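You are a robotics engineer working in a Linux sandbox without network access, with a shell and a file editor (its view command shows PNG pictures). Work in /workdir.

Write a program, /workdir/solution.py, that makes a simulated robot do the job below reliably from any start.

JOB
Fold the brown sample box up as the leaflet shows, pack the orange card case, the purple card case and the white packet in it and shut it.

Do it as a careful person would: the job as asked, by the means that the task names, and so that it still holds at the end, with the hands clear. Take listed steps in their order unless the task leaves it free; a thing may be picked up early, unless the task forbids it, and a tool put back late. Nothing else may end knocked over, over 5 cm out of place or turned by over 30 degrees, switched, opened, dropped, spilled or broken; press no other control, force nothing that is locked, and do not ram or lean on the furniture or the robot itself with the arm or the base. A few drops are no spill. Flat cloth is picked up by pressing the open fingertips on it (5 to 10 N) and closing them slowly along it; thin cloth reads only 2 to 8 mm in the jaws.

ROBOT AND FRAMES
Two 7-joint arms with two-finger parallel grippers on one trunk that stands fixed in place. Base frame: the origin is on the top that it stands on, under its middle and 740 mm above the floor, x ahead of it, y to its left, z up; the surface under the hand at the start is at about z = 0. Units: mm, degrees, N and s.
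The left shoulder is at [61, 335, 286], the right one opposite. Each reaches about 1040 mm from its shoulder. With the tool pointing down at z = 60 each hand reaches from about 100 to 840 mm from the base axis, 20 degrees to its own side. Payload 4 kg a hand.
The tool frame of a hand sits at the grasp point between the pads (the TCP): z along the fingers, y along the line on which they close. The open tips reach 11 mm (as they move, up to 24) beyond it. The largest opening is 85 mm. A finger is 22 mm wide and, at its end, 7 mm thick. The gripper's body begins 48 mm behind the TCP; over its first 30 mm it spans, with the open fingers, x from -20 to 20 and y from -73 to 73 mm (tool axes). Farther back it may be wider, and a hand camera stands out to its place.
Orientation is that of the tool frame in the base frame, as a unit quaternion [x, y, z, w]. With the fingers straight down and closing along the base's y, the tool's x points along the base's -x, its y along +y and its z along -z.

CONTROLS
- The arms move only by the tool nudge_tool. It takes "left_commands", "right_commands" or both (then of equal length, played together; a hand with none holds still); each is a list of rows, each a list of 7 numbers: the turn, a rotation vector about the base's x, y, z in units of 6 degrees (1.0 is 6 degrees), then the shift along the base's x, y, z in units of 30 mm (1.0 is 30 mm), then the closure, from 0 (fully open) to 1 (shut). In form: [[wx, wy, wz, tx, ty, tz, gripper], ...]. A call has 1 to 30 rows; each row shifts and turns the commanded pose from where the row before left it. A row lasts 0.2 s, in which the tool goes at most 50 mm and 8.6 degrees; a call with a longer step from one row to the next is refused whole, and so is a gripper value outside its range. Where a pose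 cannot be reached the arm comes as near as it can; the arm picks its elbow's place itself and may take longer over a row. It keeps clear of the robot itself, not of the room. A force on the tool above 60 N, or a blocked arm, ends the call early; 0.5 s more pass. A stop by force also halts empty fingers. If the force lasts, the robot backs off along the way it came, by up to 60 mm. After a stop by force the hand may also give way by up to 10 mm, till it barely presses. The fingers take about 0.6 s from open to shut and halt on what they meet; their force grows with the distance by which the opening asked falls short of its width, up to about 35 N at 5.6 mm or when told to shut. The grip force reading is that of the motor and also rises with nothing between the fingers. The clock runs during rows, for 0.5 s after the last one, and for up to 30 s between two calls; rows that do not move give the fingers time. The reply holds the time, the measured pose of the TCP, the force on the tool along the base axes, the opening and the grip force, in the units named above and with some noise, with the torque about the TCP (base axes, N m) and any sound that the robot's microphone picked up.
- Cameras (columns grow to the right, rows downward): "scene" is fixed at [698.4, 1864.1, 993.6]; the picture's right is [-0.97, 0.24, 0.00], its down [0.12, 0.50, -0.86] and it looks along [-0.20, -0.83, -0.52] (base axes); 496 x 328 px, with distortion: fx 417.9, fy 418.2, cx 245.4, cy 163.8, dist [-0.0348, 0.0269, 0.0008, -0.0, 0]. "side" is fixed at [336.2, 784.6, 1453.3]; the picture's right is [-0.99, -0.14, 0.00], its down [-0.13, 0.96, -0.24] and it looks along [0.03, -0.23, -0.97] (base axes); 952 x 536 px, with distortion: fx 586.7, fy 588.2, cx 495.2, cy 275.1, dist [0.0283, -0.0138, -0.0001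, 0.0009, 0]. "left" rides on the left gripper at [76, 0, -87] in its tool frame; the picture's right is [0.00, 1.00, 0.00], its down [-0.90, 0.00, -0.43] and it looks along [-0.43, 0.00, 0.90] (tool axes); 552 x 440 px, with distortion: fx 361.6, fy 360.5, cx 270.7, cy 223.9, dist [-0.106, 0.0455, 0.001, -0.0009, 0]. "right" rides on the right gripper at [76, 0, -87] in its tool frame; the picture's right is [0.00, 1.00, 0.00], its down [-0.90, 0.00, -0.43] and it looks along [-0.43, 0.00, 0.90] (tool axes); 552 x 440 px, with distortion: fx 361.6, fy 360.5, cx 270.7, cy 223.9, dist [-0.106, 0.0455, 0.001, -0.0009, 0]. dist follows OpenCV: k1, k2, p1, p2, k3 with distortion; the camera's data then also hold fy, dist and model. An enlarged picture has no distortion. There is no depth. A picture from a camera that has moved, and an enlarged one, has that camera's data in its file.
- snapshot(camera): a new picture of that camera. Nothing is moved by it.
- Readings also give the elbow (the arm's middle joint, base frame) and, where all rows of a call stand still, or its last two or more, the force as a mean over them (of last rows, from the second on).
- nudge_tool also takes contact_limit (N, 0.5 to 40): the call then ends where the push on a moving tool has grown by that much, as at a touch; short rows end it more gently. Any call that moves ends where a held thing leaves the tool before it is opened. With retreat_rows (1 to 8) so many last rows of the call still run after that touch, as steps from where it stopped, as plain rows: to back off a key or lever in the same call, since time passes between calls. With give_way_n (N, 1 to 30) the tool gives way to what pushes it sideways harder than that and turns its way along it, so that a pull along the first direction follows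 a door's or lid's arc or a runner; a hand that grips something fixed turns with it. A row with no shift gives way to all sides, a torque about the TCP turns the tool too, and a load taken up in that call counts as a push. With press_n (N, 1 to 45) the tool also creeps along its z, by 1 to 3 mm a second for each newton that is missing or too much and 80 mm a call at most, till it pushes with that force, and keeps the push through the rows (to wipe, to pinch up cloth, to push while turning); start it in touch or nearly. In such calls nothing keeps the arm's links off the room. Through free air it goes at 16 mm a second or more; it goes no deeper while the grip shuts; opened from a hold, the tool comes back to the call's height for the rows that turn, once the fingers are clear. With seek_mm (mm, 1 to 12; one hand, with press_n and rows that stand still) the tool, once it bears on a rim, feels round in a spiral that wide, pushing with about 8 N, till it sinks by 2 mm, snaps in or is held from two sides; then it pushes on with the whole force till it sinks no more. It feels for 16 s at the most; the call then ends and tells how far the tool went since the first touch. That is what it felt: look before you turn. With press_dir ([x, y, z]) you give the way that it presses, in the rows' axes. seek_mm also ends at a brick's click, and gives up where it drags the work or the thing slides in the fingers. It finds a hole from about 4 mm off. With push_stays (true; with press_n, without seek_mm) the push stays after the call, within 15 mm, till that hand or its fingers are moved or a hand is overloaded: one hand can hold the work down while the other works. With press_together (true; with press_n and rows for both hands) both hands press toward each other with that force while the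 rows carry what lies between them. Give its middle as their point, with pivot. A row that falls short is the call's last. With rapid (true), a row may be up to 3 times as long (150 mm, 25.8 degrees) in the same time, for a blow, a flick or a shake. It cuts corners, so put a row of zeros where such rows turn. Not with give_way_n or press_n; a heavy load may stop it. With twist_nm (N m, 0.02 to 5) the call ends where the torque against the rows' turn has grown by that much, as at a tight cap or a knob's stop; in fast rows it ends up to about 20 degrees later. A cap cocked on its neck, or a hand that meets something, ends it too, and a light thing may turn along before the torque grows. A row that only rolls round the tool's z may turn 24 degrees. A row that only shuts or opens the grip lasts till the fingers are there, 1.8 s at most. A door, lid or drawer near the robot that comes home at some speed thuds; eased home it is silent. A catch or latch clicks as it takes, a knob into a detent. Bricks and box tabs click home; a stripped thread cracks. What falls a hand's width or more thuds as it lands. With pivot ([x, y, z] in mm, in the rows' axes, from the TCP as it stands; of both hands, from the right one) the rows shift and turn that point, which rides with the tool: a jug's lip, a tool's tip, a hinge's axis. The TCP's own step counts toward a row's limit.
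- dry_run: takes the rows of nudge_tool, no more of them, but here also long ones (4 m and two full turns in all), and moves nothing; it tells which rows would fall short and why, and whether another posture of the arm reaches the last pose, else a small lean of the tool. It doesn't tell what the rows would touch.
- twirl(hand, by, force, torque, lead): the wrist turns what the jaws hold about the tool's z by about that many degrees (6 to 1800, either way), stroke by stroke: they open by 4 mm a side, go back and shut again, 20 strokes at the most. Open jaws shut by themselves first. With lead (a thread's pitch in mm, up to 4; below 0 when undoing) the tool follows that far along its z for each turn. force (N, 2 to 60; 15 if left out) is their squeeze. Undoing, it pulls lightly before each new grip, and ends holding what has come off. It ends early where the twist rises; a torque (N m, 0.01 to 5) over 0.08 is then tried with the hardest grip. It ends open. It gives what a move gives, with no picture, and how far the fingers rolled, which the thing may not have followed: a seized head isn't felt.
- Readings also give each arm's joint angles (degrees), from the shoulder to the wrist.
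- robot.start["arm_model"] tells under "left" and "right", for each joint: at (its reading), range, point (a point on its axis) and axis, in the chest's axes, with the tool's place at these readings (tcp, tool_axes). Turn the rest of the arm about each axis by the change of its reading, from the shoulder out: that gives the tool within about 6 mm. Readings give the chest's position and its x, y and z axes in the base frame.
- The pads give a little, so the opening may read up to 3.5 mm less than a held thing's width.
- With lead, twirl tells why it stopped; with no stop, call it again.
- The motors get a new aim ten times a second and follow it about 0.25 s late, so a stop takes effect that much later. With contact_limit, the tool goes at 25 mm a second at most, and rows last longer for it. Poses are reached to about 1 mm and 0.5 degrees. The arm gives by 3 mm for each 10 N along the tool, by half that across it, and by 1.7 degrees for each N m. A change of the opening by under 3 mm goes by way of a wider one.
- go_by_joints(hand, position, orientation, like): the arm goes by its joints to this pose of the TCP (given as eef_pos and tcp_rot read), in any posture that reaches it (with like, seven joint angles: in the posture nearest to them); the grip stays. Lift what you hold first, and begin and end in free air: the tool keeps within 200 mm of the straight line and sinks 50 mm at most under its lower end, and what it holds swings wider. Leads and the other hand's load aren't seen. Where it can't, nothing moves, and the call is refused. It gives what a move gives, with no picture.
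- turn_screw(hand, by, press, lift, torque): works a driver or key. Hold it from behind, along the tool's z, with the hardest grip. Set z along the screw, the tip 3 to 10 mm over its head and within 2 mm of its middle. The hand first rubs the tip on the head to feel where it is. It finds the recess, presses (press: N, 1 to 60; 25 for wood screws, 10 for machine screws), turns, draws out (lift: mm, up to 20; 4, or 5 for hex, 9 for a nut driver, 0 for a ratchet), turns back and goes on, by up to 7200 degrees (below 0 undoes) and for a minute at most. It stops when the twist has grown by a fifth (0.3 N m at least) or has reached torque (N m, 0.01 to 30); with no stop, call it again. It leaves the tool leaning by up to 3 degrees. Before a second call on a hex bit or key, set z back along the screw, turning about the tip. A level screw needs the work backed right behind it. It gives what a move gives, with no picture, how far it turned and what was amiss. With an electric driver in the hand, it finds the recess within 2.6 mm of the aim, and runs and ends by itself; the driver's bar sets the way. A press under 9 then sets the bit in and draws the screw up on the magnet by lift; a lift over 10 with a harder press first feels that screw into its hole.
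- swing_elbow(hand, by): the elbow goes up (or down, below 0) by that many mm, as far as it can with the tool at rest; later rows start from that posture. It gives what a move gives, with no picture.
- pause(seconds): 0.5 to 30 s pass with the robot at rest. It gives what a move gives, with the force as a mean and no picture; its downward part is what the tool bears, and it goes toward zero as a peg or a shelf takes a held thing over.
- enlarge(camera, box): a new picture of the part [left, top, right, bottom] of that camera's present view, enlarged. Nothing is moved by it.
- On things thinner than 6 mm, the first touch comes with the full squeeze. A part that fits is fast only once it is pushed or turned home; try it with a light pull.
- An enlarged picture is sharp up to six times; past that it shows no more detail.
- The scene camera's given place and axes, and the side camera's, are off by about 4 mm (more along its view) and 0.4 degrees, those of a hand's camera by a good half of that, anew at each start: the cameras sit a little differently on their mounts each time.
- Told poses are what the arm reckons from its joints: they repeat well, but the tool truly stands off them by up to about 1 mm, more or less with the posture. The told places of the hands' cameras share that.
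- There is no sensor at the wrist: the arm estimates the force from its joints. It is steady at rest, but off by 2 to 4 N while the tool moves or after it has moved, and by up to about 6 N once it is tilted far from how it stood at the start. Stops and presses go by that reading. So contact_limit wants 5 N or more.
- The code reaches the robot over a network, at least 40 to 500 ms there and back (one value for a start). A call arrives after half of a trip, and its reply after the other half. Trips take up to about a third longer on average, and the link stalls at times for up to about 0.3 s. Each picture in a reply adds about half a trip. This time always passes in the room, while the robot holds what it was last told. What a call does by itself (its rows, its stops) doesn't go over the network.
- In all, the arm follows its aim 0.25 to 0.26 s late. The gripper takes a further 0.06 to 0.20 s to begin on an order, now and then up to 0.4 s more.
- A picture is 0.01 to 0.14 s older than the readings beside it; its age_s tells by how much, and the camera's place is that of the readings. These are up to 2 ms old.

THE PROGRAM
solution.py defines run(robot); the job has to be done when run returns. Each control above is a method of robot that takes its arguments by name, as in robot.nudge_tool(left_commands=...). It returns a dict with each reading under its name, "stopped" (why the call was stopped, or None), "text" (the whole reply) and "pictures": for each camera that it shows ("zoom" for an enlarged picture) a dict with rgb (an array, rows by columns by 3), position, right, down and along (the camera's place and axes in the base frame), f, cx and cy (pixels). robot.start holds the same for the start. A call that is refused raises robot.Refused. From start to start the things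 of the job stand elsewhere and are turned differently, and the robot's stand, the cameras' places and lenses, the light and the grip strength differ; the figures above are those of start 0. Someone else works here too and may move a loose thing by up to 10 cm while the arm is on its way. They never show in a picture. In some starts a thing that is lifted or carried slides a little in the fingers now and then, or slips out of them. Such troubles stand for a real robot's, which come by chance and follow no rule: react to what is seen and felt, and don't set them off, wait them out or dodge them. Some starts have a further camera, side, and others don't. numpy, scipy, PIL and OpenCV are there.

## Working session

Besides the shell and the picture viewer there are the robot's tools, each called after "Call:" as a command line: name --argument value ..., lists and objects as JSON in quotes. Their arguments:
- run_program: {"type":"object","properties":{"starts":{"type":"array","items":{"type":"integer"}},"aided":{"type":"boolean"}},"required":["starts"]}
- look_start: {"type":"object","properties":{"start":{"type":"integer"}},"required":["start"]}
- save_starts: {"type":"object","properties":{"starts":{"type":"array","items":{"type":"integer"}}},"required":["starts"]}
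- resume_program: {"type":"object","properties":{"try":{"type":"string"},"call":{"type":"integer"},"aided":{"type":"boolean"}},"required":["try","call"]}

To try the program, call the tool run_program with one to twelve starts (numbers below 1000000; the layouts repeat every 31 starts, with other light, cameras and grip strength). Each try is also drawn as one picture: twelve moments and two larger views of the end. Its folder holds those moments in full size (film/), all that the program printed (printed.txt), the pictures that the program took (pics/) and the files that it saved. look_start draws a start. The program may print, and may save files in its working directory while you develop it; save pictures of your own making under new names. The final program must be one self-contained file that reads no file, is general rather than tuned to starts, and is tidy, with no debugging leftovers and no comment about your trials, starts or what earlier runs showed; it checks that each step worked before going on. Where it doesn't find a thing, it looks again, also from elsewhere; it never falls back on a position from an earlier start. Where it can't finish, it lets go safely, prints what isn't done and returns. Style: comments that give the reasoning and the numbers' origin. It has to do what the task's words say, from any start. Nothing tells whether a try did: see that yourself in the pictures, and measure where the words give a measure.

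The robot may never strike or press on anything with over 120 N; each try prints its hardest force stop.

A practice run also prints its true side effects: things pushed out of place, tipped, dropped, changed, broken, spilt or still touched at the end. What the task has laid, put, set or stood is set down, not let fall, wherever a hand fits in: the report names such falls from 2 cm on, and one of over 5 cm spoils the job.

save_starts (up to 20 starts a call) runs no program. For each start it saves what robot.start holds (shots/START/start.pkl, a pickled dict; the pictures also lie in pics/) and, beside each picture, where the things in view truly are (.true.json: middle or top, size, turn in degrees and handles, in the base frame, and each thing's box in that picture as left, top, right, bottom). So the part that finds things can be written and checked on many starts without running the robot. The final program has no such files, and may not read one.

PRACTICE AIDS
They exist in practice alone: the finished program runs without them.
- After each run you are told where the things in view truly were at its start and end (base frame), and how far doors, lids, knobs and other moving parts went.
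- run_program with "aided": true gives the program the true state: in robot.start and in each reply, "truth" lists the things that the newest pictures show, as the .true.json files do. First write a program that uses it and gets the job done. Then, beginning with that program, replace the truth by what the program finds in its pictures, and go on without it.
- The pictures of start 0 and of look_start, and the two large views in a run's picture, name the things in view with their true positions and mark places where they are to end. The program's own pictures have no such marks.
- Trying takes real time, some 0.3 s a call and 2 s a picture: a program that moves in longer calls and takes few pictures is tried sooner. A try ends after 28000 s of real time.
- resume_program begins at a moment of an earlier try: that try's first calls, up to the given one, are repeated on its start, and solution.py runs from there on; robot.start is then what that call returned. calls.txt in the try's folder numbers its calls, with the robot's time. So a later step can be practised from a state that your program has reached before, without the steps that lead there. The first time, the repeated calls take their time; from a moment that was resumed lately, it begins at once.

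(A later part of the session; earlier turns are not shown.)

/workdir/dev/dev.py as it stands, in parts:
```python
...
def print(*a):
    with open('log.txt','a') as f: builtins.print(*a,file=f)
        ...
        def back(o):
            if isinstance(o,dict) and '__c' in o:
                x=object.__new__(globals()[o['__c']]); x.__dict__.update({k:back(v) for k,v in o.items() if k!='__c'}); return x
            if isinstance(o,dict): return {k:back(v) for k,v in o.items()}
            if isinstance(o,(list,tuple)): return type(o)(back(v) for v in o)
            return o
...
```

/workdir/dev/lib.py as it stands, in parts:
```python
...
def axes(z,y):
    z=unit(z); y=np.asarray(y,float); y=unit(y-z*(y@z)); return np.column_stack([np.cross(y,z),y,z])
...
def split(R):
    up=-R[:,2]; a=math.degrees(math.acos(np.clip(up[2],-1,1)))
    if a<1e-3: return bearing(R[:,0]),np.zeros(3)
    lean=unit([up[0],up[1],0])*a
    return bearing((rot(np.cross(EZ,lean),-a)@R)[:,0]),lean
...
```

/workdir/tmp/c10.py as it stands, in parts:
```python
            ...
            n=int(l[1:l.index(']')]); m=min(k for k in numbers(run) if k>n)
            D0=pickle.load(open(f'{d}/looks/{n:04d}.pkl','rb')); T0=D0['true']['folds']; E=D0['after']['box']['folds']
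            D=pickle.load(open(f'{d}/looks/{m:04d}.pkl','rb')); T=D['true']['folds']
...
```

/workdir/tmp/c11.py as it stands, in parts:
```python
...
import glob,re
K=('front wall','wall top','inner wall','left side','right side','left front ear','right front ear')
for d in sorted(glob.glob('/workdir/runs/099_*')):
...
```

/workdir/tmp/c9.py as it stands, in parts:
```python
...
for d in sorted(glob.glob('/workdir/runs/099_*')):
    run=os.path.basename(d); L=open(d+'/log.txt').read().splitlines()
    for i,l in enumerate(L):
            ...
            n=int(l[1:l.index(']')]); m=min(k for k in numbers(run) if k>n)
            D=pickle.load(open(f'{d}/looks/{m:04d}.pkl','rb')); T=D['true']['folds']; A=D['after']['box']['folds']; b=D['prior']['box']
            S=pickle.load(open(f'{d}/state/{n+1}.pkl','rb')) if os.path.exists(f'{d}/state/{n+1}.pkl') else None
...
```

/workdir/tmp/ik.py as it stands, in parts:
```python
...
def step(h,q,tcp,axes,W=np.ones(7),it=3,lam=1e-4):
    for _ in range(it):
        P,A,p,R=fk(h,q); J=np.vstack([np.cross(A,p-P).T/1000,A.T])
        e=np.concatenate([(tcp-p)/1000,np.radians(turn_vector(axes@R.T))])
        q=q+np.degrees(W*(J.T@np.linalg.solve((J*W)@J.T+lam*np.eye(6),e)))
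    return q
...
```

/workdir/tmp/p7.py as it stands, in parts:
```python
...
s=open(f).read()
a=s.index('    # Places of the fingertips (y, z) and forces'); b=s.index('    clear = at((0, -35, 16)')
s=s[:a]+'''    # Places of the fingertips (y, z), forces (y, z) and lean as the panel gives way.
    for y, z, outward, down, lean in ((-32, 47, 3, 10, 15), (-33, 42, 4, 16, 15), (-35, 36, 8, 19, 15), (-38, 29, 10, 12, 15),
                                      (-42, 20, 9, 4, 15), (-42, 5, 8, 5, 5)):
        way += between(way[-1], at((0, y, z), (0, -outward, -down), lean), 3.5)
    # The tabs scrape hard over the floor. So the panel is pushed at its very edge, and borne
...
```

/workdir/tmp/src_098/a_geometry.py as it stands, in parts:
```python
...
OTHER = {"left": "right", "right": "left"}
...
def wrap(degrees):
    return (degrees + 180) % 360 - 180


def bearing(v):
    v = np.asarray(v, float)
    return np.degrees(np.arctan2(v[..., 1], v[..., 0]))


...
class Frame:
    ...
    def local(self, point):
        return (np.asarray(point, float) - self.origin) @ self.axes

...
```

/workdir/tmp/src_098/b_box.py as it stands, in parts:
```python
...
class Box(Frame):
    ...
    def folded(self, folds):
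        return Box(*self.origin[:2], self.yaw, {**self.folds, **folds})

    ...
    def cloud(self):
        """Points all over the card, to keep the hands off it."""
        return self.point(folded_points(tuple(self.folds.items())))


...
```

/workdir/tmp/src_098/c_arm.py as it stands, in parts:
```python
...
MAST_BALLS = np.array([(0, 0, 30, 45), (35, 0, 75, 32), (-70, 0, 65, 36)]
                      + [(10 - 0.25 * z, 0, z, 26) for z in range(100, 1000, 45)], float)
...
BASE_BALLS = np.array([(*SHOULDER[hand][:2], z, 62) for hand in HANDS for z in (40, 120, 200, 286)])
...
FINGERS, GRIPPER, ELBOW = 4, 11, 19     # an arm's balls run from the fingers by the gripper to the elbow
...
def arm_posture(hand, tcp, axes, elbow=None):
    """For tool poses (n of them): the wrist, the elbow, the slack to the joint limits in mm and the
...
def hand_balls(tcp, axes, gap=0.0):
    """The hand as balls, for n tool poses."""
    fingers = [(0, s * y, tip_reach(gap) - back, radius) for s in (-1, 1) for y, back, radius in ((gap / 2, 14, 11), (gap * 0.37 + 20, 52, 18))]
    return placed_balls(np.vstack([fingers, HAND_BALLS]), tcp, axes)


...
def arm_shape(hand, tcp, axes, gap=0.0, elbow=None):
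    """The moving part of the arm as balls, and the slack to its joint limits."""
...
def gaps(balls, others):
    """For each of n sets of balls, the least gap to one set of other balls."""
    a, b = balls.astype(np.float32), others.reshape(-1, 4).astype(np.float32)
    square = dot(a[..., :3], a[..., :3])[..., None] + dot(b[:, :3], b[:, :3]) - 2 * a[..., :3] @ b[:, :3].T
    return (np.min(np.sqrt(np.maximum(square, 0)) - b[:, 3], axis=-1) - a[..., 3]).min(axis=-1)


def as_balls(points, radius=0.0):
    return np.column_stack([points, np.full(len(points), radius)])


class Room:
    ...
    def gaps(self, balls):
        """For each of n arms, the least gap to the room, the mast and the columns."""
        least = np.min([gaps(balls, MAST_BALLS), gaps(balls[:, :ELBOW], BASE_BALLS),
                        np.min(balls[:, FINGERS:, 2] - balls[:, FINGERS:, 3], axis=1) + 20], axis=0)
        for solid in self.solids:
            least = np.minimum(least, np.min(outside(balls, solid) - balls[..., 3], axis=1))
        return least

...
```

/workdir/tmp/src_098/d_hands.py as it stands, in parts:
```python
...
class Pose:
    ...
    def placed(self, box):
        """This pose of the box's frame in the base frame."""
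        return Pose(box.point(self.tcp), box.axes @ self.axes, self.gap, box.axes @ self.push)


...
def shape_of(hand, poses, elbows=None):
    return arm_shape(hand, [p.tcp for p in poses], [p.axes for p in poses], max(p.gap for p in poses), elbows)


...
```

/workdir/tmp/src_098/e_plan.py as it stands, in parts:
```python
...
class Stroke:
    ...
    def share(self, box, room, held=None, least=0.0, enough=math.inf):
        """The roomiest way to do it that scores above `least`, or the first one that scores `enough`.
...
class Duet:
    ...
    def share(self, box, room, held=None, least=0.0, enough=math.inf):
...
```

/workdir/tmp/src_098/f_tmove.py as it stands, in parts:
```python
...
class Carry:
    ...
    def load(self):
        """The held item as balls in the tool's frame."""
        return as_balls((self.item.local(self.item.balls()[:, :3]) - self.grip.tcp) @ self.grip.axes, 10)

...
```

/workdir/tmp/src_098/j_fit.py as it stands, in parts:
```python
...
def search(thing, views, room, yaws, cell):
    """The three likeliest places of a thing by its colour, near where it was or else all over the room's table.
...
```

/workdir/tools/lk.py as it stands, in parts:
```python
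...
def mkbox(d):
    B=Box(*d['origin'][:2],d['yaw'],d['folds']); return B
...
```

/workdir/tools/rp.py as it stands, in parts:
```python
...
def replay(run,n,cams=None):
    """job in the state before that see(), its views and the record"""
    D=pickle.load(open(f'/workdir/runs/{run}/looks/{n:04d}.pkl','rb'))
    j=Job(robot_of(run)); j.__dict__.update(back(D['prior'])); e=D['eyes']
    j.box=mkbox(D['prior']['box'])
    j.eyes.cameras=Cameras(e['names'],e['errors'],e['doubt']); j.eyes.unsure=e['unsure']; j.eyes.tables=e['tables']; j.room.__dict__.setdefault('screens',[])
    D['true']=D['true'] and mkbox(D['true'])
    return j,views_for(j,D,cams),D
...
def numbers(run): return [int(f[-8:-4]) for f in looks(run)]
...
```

```bash
cd /workdir; cat src/c_arm.py; cat tools/rp.py | head -60
```

```text
# ---------------------------------------------------------------- the arms and the room

# Link lengths and joint ranges follow robot.start["arm_model"].
SHOULDER = {"left": np.array([60.0, 330.0, 286.0]), "right": np.array([60.0, -330.0, 286.0])}
UPPER_ARM, FOREARM, WRIST = 420.8, 314.4, 309.5
FOLDED_REACH = 243.0             # shoulder to wrist with the elbow at its 145 degree limit
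# N mm per radian, and mm per N for the tool itself: fitted to presses on the table in many postures.
JOINT_STIFFNESS = np.array([890e3] * 4 + [516e3] * 3)
GIVE_ALONG, GIVE_ACROSS = 0.28, 0.08
MOST_LEAD = 35.0                 # the robot counts as blocked when it is sent 40 mm beyond where it is
FULL_GAP = 85.0
TIP_X, TIP_Y = 11.0, 6.3         # half size of the two shut fingertips; one finger is TIP_Y thick

# The hand and the mast as balls (x, y, z, radius), fitted to their pictures.
HAND_BALLS = np.array([
    (0, 0, -85, 42), (0, 0, -130, 44), (0, 42, -65, 24), (0, -42, -65, 24),
    (80, 0, -98, 28), (-50, 0, -115, 18), (50, 0, -168, 36),
    (0, 0, -175, 44), (0, 0, -220, 46), (0, 0, -265, 48), (0, 0, -WRIST, 54)], float)
MAST_BALLS = np.array([(0, 0, 30, 45), (35, 0, 75, 32), (-70, 0, 65, 36)]
                      + [(10 - 0.25 * z, 0, z, 26) for z in range(100, 1000, 45)], float)
# The links' balls as shares of wrist, elbow and shoulder, and the arms' columns. They are a little
# larger than the arms look, since the robot refuses to bring its own parts closer than that.
LINK_BALLS = np.array([(1 - t, t, 0, 53) for t in (0.2, 0.4, 0.6, 0.8)] + [(0, 1 - t, t, 60) for t in np.arange(6) / 6])
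BASE_BALLS = np.array([(*SHOULDER[hand][:2], z, 62) for hand in HANDS for z in (40, 120, 200, 286)])
FEET = [(60, 330, 50), (60, -330, 50), (15, 0, 55), (-60, 0, 45)]      # of the arms and the mast
FINGERS, GRIPPER, ELBOW = 4, 11, 19     # an arm's balls run from the fingers by the gripper to the elbow


def tip_reach(gap):
    """How far the fingertips stand beyond the TCP: they swing on 57.5 mm links."""
    return math.sqrt(57.5 ** 2 - (gap / 2 - 5.7) ** 2) - 33.8


def tip_extent(axes, direction):
    """How far the shut fingertips' rim stands out from the tool's axis in a direction."""
    return TIP_X * np.abs(direction @ axes[:, 0]) + TIP_Y * np.abs(direction @ axes[:, 1])


def arm_posture(hand, tcp, axes, elbow=None):
    """For tool poses (n of them): the wrist, the elbow, the slack to the joint limits in mm and the
    last joint's roll. The elbow is taken at its highest place unless it is given."""
    shoulder, along = SHOULDER[hand], axes[:, :, 2]
    wrist = tcp - WRIST * along
    out = wrist - shoulder
    reach = np.sqrt(dot(out, out))
    if elbow is None:
        toward = out / reach[:, None]
        ahead = np.clip((UPPER_ARM ** 2 - FOREARM ** 2 + reach ** 2) / (2 * reach), -UPPER_ARM, UPPER_ARM)
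        elbow = shoulder + ahead[:, None] * toward + np.sqrt(UPPER_ARM ** 2 - ahead ** 2)[:, None] * unit(Z - toward * toward[:, 2:])
    forearm = np.einsum("ni,nij->jn", unit(wrist - elbow), axes)
    bend, roll = np.degrees(np.arccos(np.clip(forearm[2], -1, 1))), bearing(forearm.T)
    # The wrist bends by 117 degrees at most. The elbow is thrown aside when the wrist is nearly
    # straight or right over the shoulder, and from about 150 degrees of roll on.
    return wrist, elbow, np.min([UPPER_ARM + FOREARM - reach, reach - FOLDED_REACH, np.hypot(out[:, 0], out[:, 1]) - 130,
                                 4 * (117 - bend), 4 * (bend - 22), 2 * (150 - np.abs(roll))], axis=0), roll


def hand_balls(tcp, axes, gap=0.0):
    """The hand as balls, for n tool poses."""
    fingers = [(0, s * y, tip_reach(gap) - back, radius) for s in (-1, 1) for y, back, radius in ((gap / 2, 14, 11), (gap * 0.37 + 20, 52, 18))]
    return placed_balls(np.vstack([fingers, HAND_BALLS]), tcp, axes)


def placed_balls(local, tcp, axes):
    balls = np.repeat(local[None], len(tcp), axis=0)
    balls[..., :3] = tcp[:, None] + local[:, :3] @ axes.transpose(0, 2, 1)
    return balls


def arm_shape(hand, tcp, axes, gap=0.0, elbow=None):
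    """The moving part of the arm as balls, and the slack to its joint limits."""
    tcp, axes = np.reshape(tcp, (-1, 3)), np.reshape(axes, (-1, 3, 3))
    wrist, elbow, slack, _ = arm_posture(hand, tcp, axes, elbow)
    joints = np.stack(np.broadcast_arrays(wrist, elbow, SHOULDER[hand]), axis=1)
    links = np.repeat(LINK_BALLS[None], len(tcp), axis=0)
    links[..., :3] = LINK_BALLS[:, :3] @ joints
    return np.concatenate([hand_balls(tcp, axes, gap), links], axis=1), slack


class Chain:
    """An arm's joints. The robot takes the least joint motion for each row, so that the elbow
    drifts from its highest place; this rehearses where it goes."""

    def __init__(self, model, chest):
        self.points, self.axes = np.array(model["point"]) + chest, unit(model["axis"])
        self.readings, self.tcp = np.array(model["at"]), np.array(model["tcp"]) + chest

    def place(self, angles):
        """The joints' points and axes, the TCP and the tool's turn from the model's posture."""
        rotation, shift, points, axes = np.eye(3), np.zeros(3), [], []
        for point, axis, joint in zip(self.points, self.axes, turn(self.axes * (angles - self.readings)[:, None])):
            points.append(rotation @ point + shift)
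            axes.append(rotation @ axis)
            rotation, shift = rotation @ joint, shift + rotation @ (point - joint @ point)
        return np.array(points), np.array(axes), rotation @ self.tcp + shift, rotation

    def rehearse(self, angles, poses):
        """The joints' points and axes at each pose; the arm has the first pose at these angles."""
        angles = np.array(angles, float)
        _, _, first_tcp, first_turn = self.place(angles)
        postures = []
        for pose in poses:
            for _ in range(2):
                points, axes, tcp, rotation = self.place(angles)
                error = np.concatenate([(first_tcp + pose.tcp - poses[0].tcp - tcp) / 1000, np.radians(
                    turn_vector(pose.axes @ poses[0].axes.T @ first_turn @ rotation.T))])
                jacobian = np.vstack([np.cross(axes, tcp - points).T / 1000, axes.T])
                angles = angles + np.degrees(jacobian.T @ np.linalg.solve(jacobian @ jacobian.T + 1e-4 * np.eye(6), error))
            postures.append((points, axes))
        return postures


def yielding(posture, pose):
    """How far beyond a contact the tool has to be sent to give it the pose's push."""
    levers = np.cross(posture[1], pose.tip - posture[0])
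    along = pose.axes[:, 2]
    lead = (levers @ pose.push / JOINT_STIFFNESS) @ levers + GIVE_ACROSS * pose.push + (GIVE_ALONG - GIVE_ACROSS) * along * (along @ pose.push)
    return lead * MOST_LEAD / max(np.linalg.norm(lead), MOST_LEAD)


def strength(hand, tips, pushes):
    """A score like a clearance: 12 where the arm just gives these pushes within its lead, and 0
    where a tenth is missing. The give grows with the square of the distance from the shoulder."""
    force = np.maximum(np.linalg.norm(pushes, axis=-1), 1.0)
    furthest = 1000 * np.sqrt((MOST_LEAD / force - GIVE_ALONG) / 1.55)
    return 12 + (furthest - np.linalg.norm((tips - SHOULDER[hand])[:, :2], axis=1)) / 4


def gaps(balls, others):
    """For each of n sets of balls, the least gap to one set of other balls."""
    a, b = balls.astype(np.float32), others.reshape(-1, 4).astype(np.float32)
    square = dot(a[..., :3], a[..., :3])[..., None] + dot(b[:, :3], b[:, :3]) - 2 * a[..., :3] @ b[:, :3].T
    return (np.min(np.sqrt(np.maximum(square, 0)) - b[:, 3], axis=-1) - a[..., 3]).min(axis=-1)


def as_balls(points, radius=0.0):
    return np.column_stack([points, np.full(len(points), radius)])


class Room:
    """The table's outline, the convex solids that must not be touched, and the corners of those that block the view."""

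    def __init__(self, table=None, solids=(), screens=()):
        self.table, self.solids, self.screens = table, list(solids), list(screens)

    def gaps(self, balls):
        """For each of n arms, the least gap to the room, the mast and the columns."""
        least = np.min([gaps(balls, MAST_BALLS), gaps(balls[:, :ELBOW], BASE_BALLS),
                        np.min(balls[:, FINGERS:, 2] - balls[:, FINGERS:, 3], axis=1) + 20], axis=0)
        for solid in self.solids:
            least = np.minimum(least, np.min(outside(balls, solid) - balls[..., 3], axis=1))
        return least

    def floor_gaps(self, points, beneath=False):
        """How far points on the table are from what stands on it. With `beneath`, low ones may lie under the feet."""
        feet = [np.hypot(points[..., 0] - x, points[..., 1] - y) - radius + 1000 * (beneath & (points[..., 2] < CARD)) for x, y, radius in FEET]
        return np.min(feet + [outside(points[..., :3] * (1, 1, 0), solid) for solid in self.solids], axis=0)

# replay of recorded looks (runs from 083 on)
import sys,os; sys.path.insert(0,'/workdir/tools')
from lk import *
import off, functools
class Rec:
    def __init__(s,run): s.start=pickle.load(open(f'/workdir/runs/{run}/start.pkl','rb'))
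@functools.cache
def robot_of(run): return Rec(run)
def replay(run,n,cams=None):
    """job in the state before that see(), its views and the record"""
    D=pickle.load(open(f'/workdir/runs/{run}/looks/{n:04d}.pkl','rb'))
    j=Job(robot_of(run)); j.__dict__.update(back(D['prior'])); e=D['eyes']
    j.box=mkbox(D['prior']['box'])
    j.eyes.cameras=Cameras(e['names'],e['errors'],e['doubt']); j.eyes.unsure=e['unsure']; j.eyes.tables=e['tables']; j.room.__dict__.setdefault('screens',[])
    D['true']=D['true'] and mkbox(D['true'])
    return j,views_for(j,D,cams),D
def views_for(j,D,cams=None):
    V=[]
    for c,p,r in D['views']:
        if cams and c not in cams: continue
        j.hands.reply={**j.hands.reply,**r}; V.append(j.eyes.view(c,{**p,'rgb':cv2.imdecode(p['rgb'],1)}))
    return V
def numbers(run): return [int(f[-8:-4]) for f in looks(run)]
def fs(B,T=None): return ' '.join(f'{SH[k]}={v:.0f}'+(f'/{T.folds[k]:.0f}' if T and abs(T.folds[k]-v)>6 else '') for k,v in B.folds.items() if abs(v)>2 or T and abs(T.folds[k])>2)
def crop(v,B,im,k=1,m=30):
    px=v.pixels(B.cloud())*k; lo=np.clip(px.min(0)-m,0,v.size*k-40).astype(int); hi=np.clip(px.max(0)+m,40,v.size*k).astype(int)
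    return im[lo[1]:max(hi[1],lo[1]+40),lo[0]:max(hi[0],lo[0]+40)]
def tile(ims,nx=2,w=640,h=480,name='/workdir/tmp/m.png'):
    out=[]
    for im in ims:
        s=min(w/im.shape[1],h/im.shape[0]); im=cv2.resize(im,None,fx=s,fy=s,interpolation=cv2.INTER_AREA if s<1 else cv2.INTER_CUBIC); o=np.zeros((h,w,3),np.uint8); o[:im.shape[0],:im.shape[1]]=im[:h,:w]; out.append(o)
    while len(out)%nx: out.append(out[0]*0)
    cv2.imwrite(name,np.vstack([np.hstack(out[i:i+nx]) for i in range(0,len(out),nx)])[...,::-1])
def drawn(v,thing,reach=2.):
    im=v.rgb.copy(); im[v.hidden>0]=im[v.hidden>0]*.6
    if thing is not None:
        E=Edges(thing,v)
        if len(E.slab):
            f,told=E.measure(np.full(len(E.slab),reach))
            for p,a,t,fl in zip(v.pixels(E.points),f,told,E.fluted):
                cv2.circle(im,tuple(np.round(p*8).astype(int)),12,(128,128,128) if not t else (255,0,0) if np.isnan(a) else (255,255,0) if fl else (0,255,0),-1,cv2.LINE_AA,3)
    return im
if __name__=='__main__':
    run,n=sys.argv[1],int(sys.argv[2]); j,V,D=replay(run,n)
    print(D['names'],D['anywhere'],[{SH[k]:round(v) for k,v in o.items()} for o in D['outcomes']])
    t=time.process_time(); print('missing',j.see(V,D['names'],D['outcomes'],D['anywhere']),time.process_time()-t); print(fs(j.box,D['true']))
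    B=j.standing(); S=Support(B,V); print({SH[k]:f'{m:.0f}/{a:.0f}' for k,m,a in zip(PANELS,S.matched,S.asked) if a>1})
    tile([crop(v,B,drawn(v,B)) for v in V])
```

View /workdir/runs/099_start124/film.png

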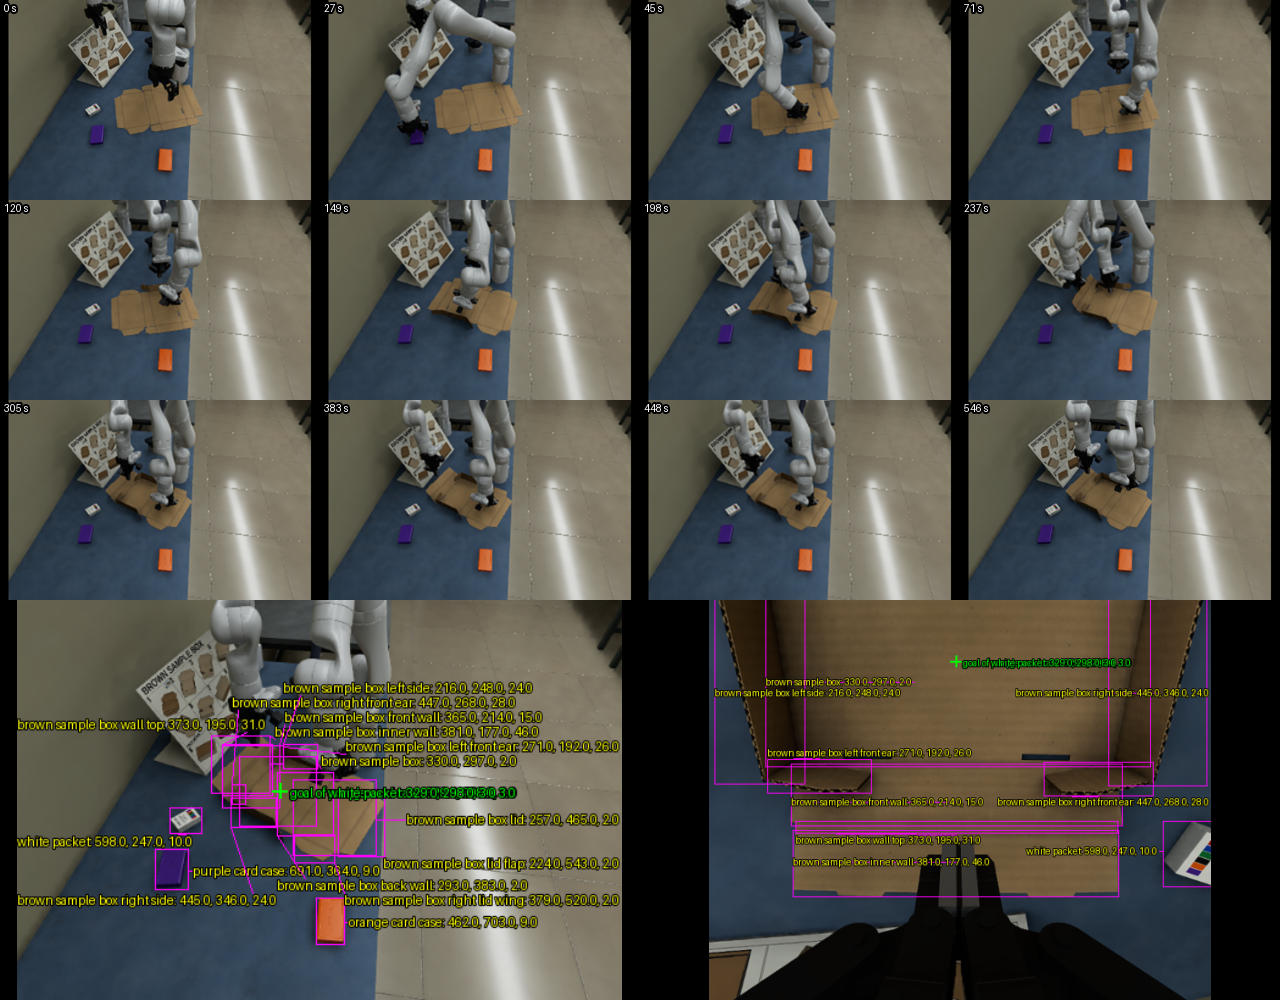

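```bash
cd /workdir; cat > tmp/g2.py <<'E'
import sys; sys.path.insert(0,'/workdir/tools')
from rp import *
def near(a,b):
    d=np.linalg.norm(a[:,None,:3]-b[None,:,:3],axis=2)-a[:,None,3]-b[None,:,3]; i,k=np.unravel_index(d.argmin(),d.shape); return f'{d.min():.0f}({i},{k})'
def study(run,n,step,every=4):
    j,V,D=replay(run,n); j.box=mkbox(D['after']['box']); u=step(j.box.folds); p=u.share(j.box,j.room,j.held)
    h=j.held[0]; w=OTHER[h]; R=j.hands.reply
    print(run,'score',p.score,p.worker,'holder',h,'cam',round(wrap(bearing(j.held[1].axes[:,0])-j.box.yaw)),'elbows',R[h+'_elbow'],arm_posture(h,j.held[1].tcp[None],j.held[1].axes[None])[1].round(),R[w+'_elbow'])
    hb=arm_shape(h,j.held[1].tcp,j.held[1].axes,elbow=np.array(R[h+'_elbow'],float)[None])[0][0]
    print('holder room',j.room.gaps(hb[None]), 'mast',near(hb,MAST_BALLS),'base',near(hb[:ELBOW],BASE_BALLS))
    way=[q.placed(j.box) for q in p.legs[0]]
    print('w elbow model',arm_posture(w,way[0].tcp[None],way[0].axes[None])[1].round())
    for i in range(0,len(way),every):
        wb=shape_of(w,[way[i]])[0][0]
        print(i,j.box.local(way[i].tip).round(),'holder',near(wb,hb),'room %.0f'%j.room.gaps(wb[None])[0],'mast',near(wb,MAST_BALLS),'base',near(wb[:ELBOW],BASE_BALLS),'slack %.0f'%shape_of(w,[way[i]])[1][0])
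study('099_start124',160,front_wall_stroke,3)
study('099_start123',210,roll_stroke,8)
study('099_start141',169,roll_stroke,8)
E
timeout 100 python3 tmp/g2.py; sed -n 1,216p src/d_hands.py
```

```text
099_start124 score 15.176794135950745 left holder right cam 45 elbows [175.9, 2.0, 516.9] [[176.   7. 509.]] [257.8, 240.9, 646.0]
holder room [37.96666667] mast 169(21,9) base 88(7,1)
w elbow model [[267. 274. 648.]]
0 [  25. -180.   75.] holder 50(23,14) room 92 mast 276(24,8) base 283(17,3) slack 73
3 [  25. -180.    8.] holder 25(22,15) room 61 mast 277(24,7) base 277(17,3) slack 30
6 [  25. -177.    0.] holder 23(22,15) room 60 mast 277(24,7) base 275(16,3) slack 24
9 [  25. -173.    0.] holder 24(22,15) room 64 mast 277(24,7) base 273(16,3) slack 22
12 [  25. -173.    2.] holder 25(22,15) room 65 mast 279(24,7) base 280(17,3) slack 41
15 [  25. -172.    7.] holder 22(22,14) room 67 mast 284(24,7) base 298(18,3) slack 98
18 [  25. -172.    7.] holder 22(22,14) room 67 mast 284(24,7) base 298(18,3) slack 98
21 [  25. -171.   16.] holder 24(23,14) room 72 mast 283(24,7) base 298(18,3) slack 102
24 [  25. -163.   40.] holder 32(23,14) room 90 mast 283(24,7) base 297(18,3) slack 110
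27 [  25. -148.   60.] holder 45(23,14) room 113 mast 281(24,8) base 285(17,3) slack 91
30 [  25. -128.   75.] holder 58(23,14) room 138 mast 279(24,8) base 269(16,3) slack 70
33 [  25. -105.   85.] holder 54(9,12) room 163 mast 278(24,8) base 249(9,2) slack 60
36 [ 25. -79.  88.] holder 39(9,12) room 173 mast 279(24,8) base 232(9,2) slack 58
39 [ 25. -56.  84.] holder 28(9,11) room 168 mast 280(24,8) base 215(9,2) slack 49
42 [ 25. -39.  72.] holder 17(9,10) room 156 mast 282(24,8) base 204(9,2) slack 36
45 [ 25. -33.  62.] holder 12(9,10) room 146 mast 282(24,8) base 200(9,2) slack 27
48 [ 25. -38.  76.] holder 16(9,10) room 160 mast 281(24,8) base 204(9,2) slack 40
51 [ 25. -68.  94.] holder 32(9,12) room 178 mast 279(24,8) base 224(9,2) slack 60
099_start123 score 30.26898560609097 left holder right cam -45 elbows [-24.1, -20.0, 557.0] [[132. -65. 605.]] [349.0, 85.0, 469.9]
holder room [19.54886627] mast 20(19,13) base 185(9,5)
w elbow model [[347.  83. 469.]]
0 [   0. -117.  106.] holder 101(21,14) room 189 mast 249(23,7) base 360(18,3) slack 29
8 [ -0. -97.  84.] holder 103(21,14) room 167 mast 248(23,7) base 354(18,3) slack 48
16 [  0. -36.  63.] holder 102(21,16) room 147 mast 235(23,8) base 299(9,6) slack 116
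24 [  0. -34.  40.] holder 67(9,6) room 121 mast 224(22,9) base 252(14,7) slack 66
32 [  0. -40.  25.] holder 65(9,6) room 107 mast 223(22,9) base 253(14,7) slack 60
40 [ -0. -42.   5.] holder 86(9,6) room 89 mast 232(23,8) base 299(14,7) slack 92
48 [ -0. -54.   4.] holder 92(21,15) room 89 mast 234(23,8) base 309(14,7) slack 96
56 [ -0. -40.  13.] holder 81(9,6) room 97 mast 231(22,9) base 287(14,7) slack 85
64 [ -0. -67.  50.] holder 103(21,15) room 134 mast 240(23,8) base 332(18,3) slack 126
72 [ -0. -67.  49.] holder 103(21,15) room 134 mast 240(23,8) base 332(18,3) slack 126
099_start141 score 38.83431136516506 left holder right cam -179 elbows [351.8, -411.1, 577.7] [[ 334. -287.  602.]] [246.0, 299.9, 662.0]
holder room [60.29698864] mast 301(24,7) base 278(9,5)
w elbow model [[222. 253. 666.]]
0 [   0. -117.  107.] holder 214(8,7) room 189 mast 269(24,8) base 274(16,3) slack 62
8 [ -0. -96.  86.] holder 184(8,7) room 168 mast 268(24,8) base 276(16,3) slack 49
16 [  0. -36.  63.] holder 78(8,7) room 147 mast 252(23,8) base 308(18,3) slack 118
24 [ -0. -34.  40.] holder 41(8,7) room 121 mast 241(23,8) base 317(18,3) slack 154
32 [  0. -40.  25.] holder 42(8,7) room 107 mast 241(23,8) base 315(18,3) slack 144
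40 [ -0. -42.   5.] holder 61(8,7) room 89 mast 251(23,8) base 304(18,3) slack 82
48 [ -0. -54.   4.] holder 73(8,7) room 89 mast 253(23,8) base 302(18,3) slack 77
56 [  0. -40.  13.] holder 56(8,7) room 97 mast 248(23,8) base 307(18,3) slack 98
64 [ -0. -67.  50.] holder 112(8,7) room 134 mast 259(24,7) base 297(18,3) slack 74
72 [ -0. -67.  49.] holder 111(8,7) room 134 mast 259(24,7) base 297(18,3) slack 74

# ---------------------------------------------------------------- moving the hands

LEAST_APART = 0.0                # between the two arms' balls, which are a little oversize
NO_PUSH = np.zeros(3)


class Pose:
    """A place of the TCP, the tool's axes, the opening of the jaws and the force that the tips exert."""

    push = NO_PUSH

    def __init__(self, tcp, axes, gap=0.0, push=NO_PUSH):
        self.tcp, self.axes, self.gap, self.push = np.array(tcp, float), np.array(axes, float), float(gap), np.array(push, float)

    @classmethod
    def of_tip(cls, tip, axes, gap=0.0, push=NO_PUSH):
        return cls(tip - tip_reach(gap) * axes[:, 2], axes, gap, push)

    @property
    def tip(self):
        return self.tcp + tip_reach(self.gap) * self.axes[:, 2]

    def shifted(self, shift):
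        return Pose(self.tcp + shift, self.axes, self.gap)

    def lifted_to(self, height):
        return self.shifted(max(0.0, height - self.tip[2]) * Z)

    def opened(self, gap):
        return Pose(self.tcp, self.axes, gap)

    def pushing(self, push):
        return Pose(self.tcp, self.axes, self.gap, push)

    def placed(self, box):
        """This pose of the box's frame in the base frame."""
        return Pose(box.point(self.tcp), box.axes @ self.axes, self.gap, box.axes @ self.push)


def between(a, b, step=45.0, turning=8.0):
    """Poses that lead straight from a to b (b included), one for each row of 0.2 s."""
    spin = turn_vector(b.axes @ a.axes.T)
    length = np.linalg.norm(b.tcp - a.tcp) + 0.6 * np.linalg.norm(b.push - a.push)      # an arm gives by about 0.6 mm per N
    count = max(1, math.ceil(max(length / step, np.linalg.norm(spin) / turning) - 1e-6))
    return [Pose(a.tcp + (b.tcp - a.tcp) * t, turn(spin * t) @ a.axes, a.gap + (b.gap - a.gap) * t, a.push + (b.push - a.push) * t)
            for t in np.arange(1, count + 1) / count]


def shape_of(hand, poses, elbows=None):
    return arm_shape(hand, [p.tcp for p in poses], [p.axes for p in poses], max(p.gap for p in poses), elbows)


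def to_polar(hand, pose):
    """Distance and bearing from the shoulder, height, camera's side and lean. Straight lines
    in these terms go round the arm's base and never roll the wrist through its limit."""
    up = -pose.axes[:, 2]
    lean = unit(up * (1, 1, 0)) * np.degrees(np.arccos(min(1.0, up[2])))
    out = pose.tcp - SHOULDER[hand]
    camera = bearing((turn(np.cross(lean, Z)) @ pose.axes)[:, 0])
    roll = arm_posture(hand, pose.tcp[None], pose.axes[None])[3][0]
    return np.array([math.hypot(*out[:2]), bearing(out), pose.tcp[2], roll + wrap(camera - bearing(out) - roll), *lean[:2]])


def from_polar(hand, polar):
    polar = np.atleast_2d(polar)
    tcp = SHOULDER[hand] * (1, 1, 0) + polar[:, :1] * level(polar[:, 1]) + polar[:, 2:3] * Z
    return tcp, downward(polar[:, 1] + polar[:, 3], np.column_stack([polar[:, 4:], np.zeros(len(polar))]))


def polar_rows(a, b):
    """How many rows straight lines in polar terms take."""
    d = (b - a).T
    shift = np.linalg.norm([d[0], np.radians(d[1]) * np.maximum(a.T[0], b.T[0]), d[2]], axis=0)
    return np.maximum(shift / 44, np.linalg.norm([d[1] + d[3], d[4], d[5]], axis=0) / 8.0)


def polar_line(corners):
    return np.vstack([np.linspace(p, q, math.ceil(polar_rows(p, q)) + 1)[1:] for p, q in zip(corners, corners[1:]) if np.any(p != q)] or [corners[-1]])


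def detour(a, b, clear):
    """Corners of a way from a to b, or None: random branches grow from both ends till they meet."""
    chance = np.random.default_rng(0)
    low = np.min([a, b, (230, a[1], 100, 0, 0, 0)], axis=0) - (0, 25, 0, 30, 5, 5)
    high = np.max([a, b, (700, a[1], 480, 0, 0, 0)], axis=0) + (0, 25, 0, 30, 5, 5)
    trees = [[[a]], [[b]]]
    for count in range(1000):
        growing, waiting = trees[count % 2], trees[1 - count % 2]
        aim = chance.uniform(low, high)
        branch = growing[polar_rows(np.array([way[-1] for way in growing]), aim).argmin()]
        tip = branch[-1] + (aim - branch[-1]) * min(1.0, chance.uniform(0.7, 4) / polar_rows(branch[-1], aim))
        if clear([branch[-1], tip]):
            growing.append([*branch, tip])
            facing = waiting[polar_rows(np.array([way[-1] for way in waiting]), tip).argmin()]
            if clear([tip, facing[-1]]):
                corners = (growing[-1] + facing[::-1])[::-1 if count % 2 else 1]
                for first in range(len(corners)):
                    last = next((i for i in range(len(corners) - 1, first + 1, -1) if clear([corners[first], corners[i]])), first + 1)
                    corners = corners[:first + 1] + corners[last:]
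                return corners
    return None


def route(hand, start, goal, room, cloud, other, load=None):
    """Poses that lead to the goal clear of the room, of the `other` arm's balls and of those in
    `cloud`, or None. `load` are the balls of a held thing in the tool's frame."""
    gap = max(start.gap, goal.gap)
    a, b = to_polar(hand, start), to_polar(hand, goal)

    def freedom(polar):
        tcp, axes = from_polar(hand, polar)
        balls, slack = arm_shape(hand, tcp, axes, gap)
        if load is not None:
            held = placed_balls(load, tcp, axes)
            slack = np.min([slack, gaps(held, cloud), room.floor_gaps(held).min(axis=1) + np.maximum(tcp[:, 2] - 300, 0) - 20], axis=0)
        return np.min([slack + 10, room.gaps(balls), gaps(balls, other), gaps(balls[:, :GRIPPER], cloud)], axis=0)

    # A hand that stands close to something must be able to leave, and to arrive.
    leaving, arriving = freedom([a, b]) - 3

    def clear(corners):
        polar = polar_line(corners)
        return np.all(freedom(polar) >= np.minimum(15, np.minimum(leaving + 1.5 * polar_rows(polar, a), arriving + 1.5 * polar_rows(polar, b))))

    def raised(polar, height):
        return np.array([*polar[:2], max(polar[2], height), *polar[3:]])

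    ways = [[a, raised(a, height), raised(b, height), b] for height in (0, 60, 95, 130, 190, 260, 340, 420)]
    corners = next(filter(clear, ways), None) or detour(a, b, clear)
    return corners and [Pose(tcp, axes, goal.gap) for tcp, axes in zip(*from_polar(hand, polar_line(corners)))]


class Hands:
    """Sends rows to the robot and keeps track of the commanded poses."""

    def __init__(self, robot):
        self.robot = robot
        self.reply = robot.start
        self.aim = {hand: self.measured(hand) for hand in HANDS}
        self.lead = dict.fromkeys(HANDS, NO_PUSH)       # how far beyond its aim a pushing hand is sent
        self.clicks = 0
        self.chains = {hand: Chain(robot.start["arm_model"][hand], np.array(robot.start["chest position"])) for hand in HANDS}

    def measured(self, hand):
        return Pose(self.reply[hand + "_eef_pos"], Rotation.from_quat(self.reply[hand + "_tcp_rot"]).as_matrix(),
                    np.clip(self.reply[hand + "_finger_gap"], 0, FULL_GAP))

    def force(self, hand):
        return np.array(self.reply[hand + "_wrist_force"], float)

    def shape(self, hand):
        """The arm's balls as it stands."""
        pose = self.measured(hand)
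        return arm_shape(hand, pose.tcp, pose.axes, pose.gap, np.array(self.reply[hand + "_elbow"], float))[0][0]

    def call(self, name, **arguments):
        reply = getattr(self.robot, name)(**arguments)
        if "left_eef_pos" in reply:
            self.reply = reply
        self.clicks += sum(line.count("click") for line in reply["text"].splitlines() if line.startswith("heard"))
        return reply

    def follow(self, hand, poses, **options):
        """Goes through the poses, a row for each, more where they lie far apart.
        Returns None, or the reason why the hand stopped or fell short."""
        leads = [NO_PUSH] * len(poses)
        if any(pose.push.any() for pose in poses):
            postures = self.chains[hand].rehearse(self.reply[hand + "_joint angles"], [self.aim[hand], *poses])[1:]
            leads = list(map(yielding, postures, poses))
        path = [self.aim[hand].shifted(self.lead[hand])]
        for pose, lead in zip(poses, leads):
            path += between(path[-1], pose.shifted(lead), 49.0, 8.5)
        for first in range(0, len(path) - 1, 30):
            part = path[first:first + 31]
            rows = [[*map(float, turn_vector(b.axes @ a.axes.T) / 6), *map(float, (b.tcp - a.tcp) / 30),
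                     float(np.clip(1 - b.gap / FULL_GAP, 0, 1))] for a, b in zip(part, part[1:])]
            reply = self.call("nudge_tool", **{hand + "_commands": rows}, **options)
            if reply["stopped"] or "out of reach" in reply["text"]:
                self.aim[hand] = part[-1]
                self.resume(hand)
                return reply["stopped"] or "out of reach"
        if poses:
            self.aim[hand], self.lead[hand] = poses[-1], leads[-1]
        return None

    def resume(self, hand):
        """After a stop the robot takes the measured pose as the commanded one."""
        self.aim[hand], self.lead[hand] = self.measured(hand).opened(self.aim[hand].gap), NO_PUSH

    def go(self, hand, pose, step=45.0, **options):
        return self.follow(hand, between(self.aim[hand], pose, step), **options)

    def traverse(self, hand, poses, room):
        """Follows a route through free air. Routes are planned with the elbow at its highest, so it
        is swung back up wherever it would drift far, or toward the room or the other arm."""
        other, swung = self.shape(OTHER[hand]), False
        while poses:
            postures = self.chains[hand].rehearse(self.reply[hand + "_joint angles"], [self.aim[hand], *poses])[1:]
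            elbows = np.array([points[3] for points, _ in postures])
            planned, _ = shape_of(hand, poses)
            real, _ = shape_of(hand, poses, elbows)
            drift = np.linalg.norm(elbows - planned[:, ELBOW, :3], axis=1)
            free = [np.minimum(room.gaps(balls), gaps(balls, other)) for balls in (real, planned)]
            risky = np.flatnonzero((drift > 150) | (free[0] < np.minimum(free[1] - 8, 25)))
            count = max(int(swung), risky[0] - 1) if len(risky) else len(poses)
            part, poses = poses[:count], poses[count:]
            stop = self.follow(hand, part + part[-1:])
            if stop:
                return stop
            if poses or drift[-1] > 45:
                self.call("swing_elbow", hand=hand, by=250)
                swung = True
            # At rest in free air the reading is the truth; later rows are steps from it.
            self.aim[hand] = self.measured(hand).opened(self.aim[hand].gap)
        return None
```

```bash
cd /workdir; sed -n 186,214p runs/099_start123/calls.txt | tr '\n' ';'; echo; sed -n 150,172p runs/099_start141/calls.txt | tr '\n' ';'; echo; cat > tmp/g3.py <<'E'
import sys; sys.path.insert(0,'/workdir/tools')
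from rp import *
import glob,re
np.set_printoptions(suppress=True,linewidth=200)
for run,ns in (('099_start123',range(180,240)),('099_start141',range(150,195))):
  for n in numbers(run):
    if n in ns:
        D=pickle.load(open(f'/workdir/runs/{run}/looks/{n:04d}.pkl','rb')); R=D['views'][0][2]; h='right'
        A=Rotation.from_quat(R[h+'_tcp_rot']).as_matrix(); w,e,s,roll=arm_posture(h,np.array(R[h+'_eef_pos'])[None],A[None])
        print(run,n,np.round(R[h+'_eef_pos']),'elbow',np.round(R[h+'_elbow']),e[0].round(),'slack',s.round(),'roll',roll.round(),np.round(R[h+'_joint angles']),np.round(R[h+'_wrist_force']))
print()
for d in sorted(glob.glob('/workdir/runs/09[129]_*')):
    run=os.path.basename(d); L=open(d+'/log.txt').read().splitlines()
    for i,l in enumerate(L):
        if 'plan front wall' in l or ('plan' in l and any('== front wall' in x for x in L[max(0,i-6):i]) and re.search(r'hold \[-?\d+, (15|35),',l)):
            n=int(l[1:l.index(']')]); m=min(k for k in numbers(run) if k>n)
            D=pickle.load(open(f'{d}/looks/{n:04d}.pkl','rb')); T=pickle.load(open(f'{d}/looks/{m:04d}.pkl','rb'))['true']['folds']
            B=mkbox(D['after']['box']); h,p=back(D['prior']['held']); hb=hand_balls(p.tcp[None],p.axes[None])[:,:GRIPPER]
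            g=[]
            for f in ((90,0,0),(98,20,13),(98,35,14),(98,50,14)):
                c=B.folded(dict(zip(("front wall","wall top","inner wall"),f))).cloud(); c=c[(c[:,2]>9)&(B.local(c)[:,1]<0)&(abs(B.local(c)[:,0])<119.5)&(c[:,2]>50)]; g.append(round(float(gaps(hb,as_balls(c))[0])))
            print(run,l.split('plan')[1][-62:-6],g,'WT',round(T['wall top']))
E
timeout 200 python3 tmp/g3.py
```

```text
186 259.0 s nudge_tool;187 259.1 s enlarge;188 259.3 s snapshot;189 259.6 s snapshot;190 259.9 s enlarge;191 266.9 s nudge_tool;192 272.4 s nudge_tool;193 272.6 s enlarge;194 272.8 s snapshot;195 273.0 s snapshot;196 273.3 s enlarge;197 276.5 s nudge_tool;198 280.8 s nudge_tool;199 283.2 s nudge_tool;200 285.9 s nudge_tool;201 286.1 s enlarge;202 286.3 s snapshot;203 286.5 s snapshot;204 286.8 s enlarge;205 289.8 s nudge_tool;206 290.6 s nudge_tool;207 290.8 s enlarge;208 291.0 s snapshot;209 291.3 s snapshot;210 291.5 s enlarge;211 298.6 s nudge_tool;212 302.8 s nudge_tool;213 305.2 s nudge_tool;214 306.7 s nudge_tool;
150 206.1 s enlarge;151 213.2 s nudge_tool;152 218.6 s nudge_tool;153 218.7 s enlarge;154 218.9 s snapshot;155 219.1 s snapshot;156 219.3 s enlarge;157 222.5 s nudge_tool;158 224.8 s nudge_tool;159 228.0 s nudge_tool;160 228.9 s swing_elbow;161 229.0 s enlarge;162 229.2 s snapshot;163 229.4 s snapshot;164 229.6 s enlarge;165 232.5 s nudge_tool;166 232.6 s enlarge;167 232.8 s snapshot;168 232.9 s snapshot;169 233.1 s enlarge;170 240.1 s nudge_tool;171 244.2 s nudge_tool;172 246.6 s nudge_tool;
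099_start123 185 [578. -97.  98.] elbow [ 349. -234.  576.] [ 336. -206.  578.] slack [140.] roll [68.] [20. 46. -8. 77.  7. 57. 63.] [-0. -1.  1.]
099_start123 190 [578. -97.  98.] elbow [ 349. -234.  576.] [ 336. -207.  579.] slack [139.] roll [68.] [19. 46. -8. 77.  7. 57. 63.] [ 0. -0.  0.]
099_start123 196 [496. -93. 141.] elbow [ 286. -244.  630.] [ 271. -216.  632.] slack [131.] roll [59.] [ 22.  35. -10.  90.   7.  55.  54.] [ 0. -1.  0.]
099_start123 204 [250. -99.  97.] elbow [-33. -78. 610.] [ 115. -129.  652.] slack [100.] roll [-59.] [112.  39.  54. 125.  -7.  40. -14.] [-0. -2. -2.]
099_start123 210 [249. -99.  24.] elbow [-24. -20. 557.] [129. -60. 601.] slack [62.] roll [-73.] [106.  49.  44. 126. -14.  29. -15.] [13. -1. 39.]
099_start123 218 [ 250. -100.   95.] elbow [-28. -78. 611.] [ 116. -127.  650.] slack [100.] roll [-59.] [111.  39.  52. 125.  -6.  40. -16.] [-1. -1. -0.]
099_start123 226 [256. -99.  96.] elbow [  66. -111.  645.] [ 119. -127.  650.] slack [101.] roll [-58.] [ 90.  31.  22. 124.  20.  42. -44.] [-0. -1. -1.]
099_start123 232 [256. -99.  24.] elbow [ 62. -41. 592.] [133. -61. 601.] slack [61.] roll [-72.] [ 91.  43.  22. 126.  21.  29. -49.] [11.  0. 38.]
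099_start123 239 [256. -99.  24.] elbow [ 62. -41. 592.] [133. -61. 601.] slack [61.] roll [-72.] [ 91.  43.  22. 126.  21.  29. -49.] [11. -0. 38.]
099_start141 150 [346. -60.  28.] elbow [160. -76. 607.] [ 214. -116.  614.] slack [29.] roll [-123.] [ 70.  40.  22. 117.   0.  26. -95.] [ 1. -7. 32.]
099_start141 156 [346. -59.  28.] elbow [160. -76. 606.] [ 213. -116.  614.] slack [30.] roll [-123.] [ 70.  40.  22. 117.   0.  26. -95.] [-0. -8. 32.]
099_start141 164 [ 432. -213.   98.] elbow [ 312. -411.  613.] [ 287. -294.  639.] slack [111.] roll [4.] [-16.  40. -38. 106.  15.  50. -24.] [ 0.  1. -1.]
099_start141 169 [ 430. -214.   27.] elbow [ 352. -411.  578.] [ 333. -291.  604.] slack [63.] roll [11.] [-14.  47. -33. 110.  19.  38. -24.] [-2. 11. 36.]
099_start141 177 [ 432. -213.   97.] elbow [ 312. -408.  613.] [ 288. -294.  638.] slack [112.] roll [4.] [-16.  39. -37. 106.  14.  50. -23.] [ 1.  1. -2.]
099_start141 184 [ 432. -210.   96.] elbow [ 302. -363.  628.] [ 289. -293.  637.] slack [112.] roll [4.] [ -6.  36. -23. 106.   2.  49. -12.] [-1.  2. -1.]
099_start141 189 [ 431. -212.   27.] elbow [ 344. -366.  594.] [ 332. -290.  605.] slack [61.] roll [11.] [ -6.  43. -21. 110.   4.  35. -10.] [-0. 11. 35.]

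091_start64 rker left cam -5 hold [-70, 35, 6] z[0.17, -0.17, -0.97] [35, 25, 34, 42] WT 26
091_start66 rker left cam -175 hold [70, 15, 6] z[-0.24, 0.0, -0.97] [21, -13, -6, -5] WT 58
091_start67 r right cam -175 hold [70, 35, 5] z[-0.17, -0.17, -0.97] [69, 31, 26, 29] WT 0
091_start67 r right cam -175 hold [70, 35, 5] z[-0.17, -0.17, -0.97] [69, 31, 26, 28] WT -1
091_start67 r right cam -175 hold [70, 35, 5] z[-0.17, -0.17, -0.97] [68, 31, 25, 28] WT 26
091_start70 ker right cam -5 hold [70, 35, 5] z[-0.17, -0.17, -0.97] [54, 32, 26, 29] WT 22
091_start71 er right cam -175 hold [70, 35, 6] z[-0.0, -0.24, -0.97] [75, 38, 32, 32] WT 26
091_start76 ker left cam 175 hold [-70, 35, 6] z[0.17, -0.17, -0.97] [56, 19, 15, 19] WT 26
091_start77 rker right cam 5 hold [70, 35, 5] z[-0.17, -0.17, -0.97] [54, 32, 26, 29] WT 28
091_start78 er right cam -175 hold [70, 15, 6] z[-0.0, -0.24, -0.97] [56, 19, 16, 13] WT 26
091_start81 rker right cam 5 hold [70, 35, 6] z[-0.17, -0.17, -0.97] [56, 19, 15, 19] WT 26
091_start84 er right cam -175 hold [70, 35, 6] z[-0.0, -0.24, -0.97] [75, 38, 32, 32] WT 26
092_start100 orker right cam 5 hold [70, 35, 6] z[-0.0, -0.24, -0.97] [75, 38, 32, 32] WT 26
092_start103 ker right cam -5 hold [70, 35, 5] z[-0.17, -0.17, -0.97] [54, 32, 26, 29] WT 25
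092_start104 ker right cam -5 hold [70, 35, 5] z[-0.17, -0.17, -0.97] [54, 32, 26, 29] WT 24
092_start106 er right cam -175 hold [70, 15, 6] z[-0.0, -0.24, -0.97] [56, 19, 15, 12] WT 26
092_start110 ker left cam -175 hold [70, 35, 6] z[-0.17, 0.17, -0.97] [38, -1, -4, 5] WT 26
092_start111 ker right cam -5 hold [-70, 35, 6] z[-0.0, -0.24, -0.97] [45, 31, 40, 46] WT 24
092_start113 orker right cam 5 hold [70, 35, 5] z[-0.0, -0.24, -0.97] [63, 26, 21, 24] WT 25
092_start114 r right cam -175 hold [35, 35, 6] z[-0.33, -0.33, -0.88] [86, 50, 44, 39] WT 0
092_start114 r right cam -175 hold [35, 35, 6] z[-0.33, -0.33, -0.88] [87, 50, 45, 40] WT 0
092_start114 r right cam -175 hold [35, 35, 6] z[-0.33, -0.33, -0.88] [87, 50, 45, 40] WT 26
092_start116 rker left cam -175 hold [70, 15, 6] z[-0.24, 0.0, -0.97] [21, -13, -6, -4] WT 22
092_start117 rker right cam -5 hold [70, 35, 6] z[-0.0, -0.24, -0.97] [63, 38, 32, 32] WT 26
092_start66 rker left cam -175 hold [70, 15, 6] z[-0.24, 0.0, -0.97] [21, -13, -6, -5] WT 25
092_start76 ker left cam 175 hold [-70, 35, 6] z[0.17, -0.17, -0.97] [56, 19, 15, 19] WT 26
099_start119 er left cam -175 hold [-70, 35, 9] z[0.33, -0.33, -0.88] [73, 37, 32, 32] WT 26
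099_start121 rker right cam -5 hold [70, 35, 6] z[-0.0, -0.24, -0.97] [64, 38, 32, 32] WT 23
099_start122 rker right cam 5 hold [70, 35, 6] z[-0.17, -0.17, -0.97] [56, 19, 15, 19] WT 26
099_start123 rker right cam 5 hold [-70, 15, 6] z[-0.0, -0.24, -0.97] [46, 19, 15, 12] WT 26
099_start124 orker left cam -5 hold [-70, 15, 6] z[0.17, 0.17, -0.97] [18, -18, -6, -7] WT 1
099_start124 worker left cam 0 hold [-70, 15, 6] z[0.17, 0.17, -0.97] [18, -18, -6, -7] WT 1
099_start125 rker right cam 5 hold [70, 35, 6] z[-0.17, -0.17, -0.97] [56, 19, 15, 19] WT 25
099_start126 er left cam -175 hold [-70, 35, 6] z[0.17, -0.17, -0.97] [56, 19, 15, 19] WT 26
099_start130 rker right cam 5 hold [70, 35, 6] z[-0.17, -0.17, -0.97] [56, 19, 15, 19] WT 27
099_start131 er right cam -175 hold [70, 35, 6] z[-0.0, -0.24, -0.97] [76, 38, 32, 32] WT 26
099_start135 ker right cam -5 hold [70, 35, 5] z[-0.17, -0.17, -0.97] [54, 32, 26, 29] WT 25
099_start141 ker left cam -175 hold [70, 35, 6] z[-0.17, 0.17, -0.97] [38, -1, -4, 5] WT 26
099_start144 15 worker left cam 5 hold [-70, 35, 3] z[0.0, 0.0, -1.0] [53, 15, 9, 13] WT 26
```

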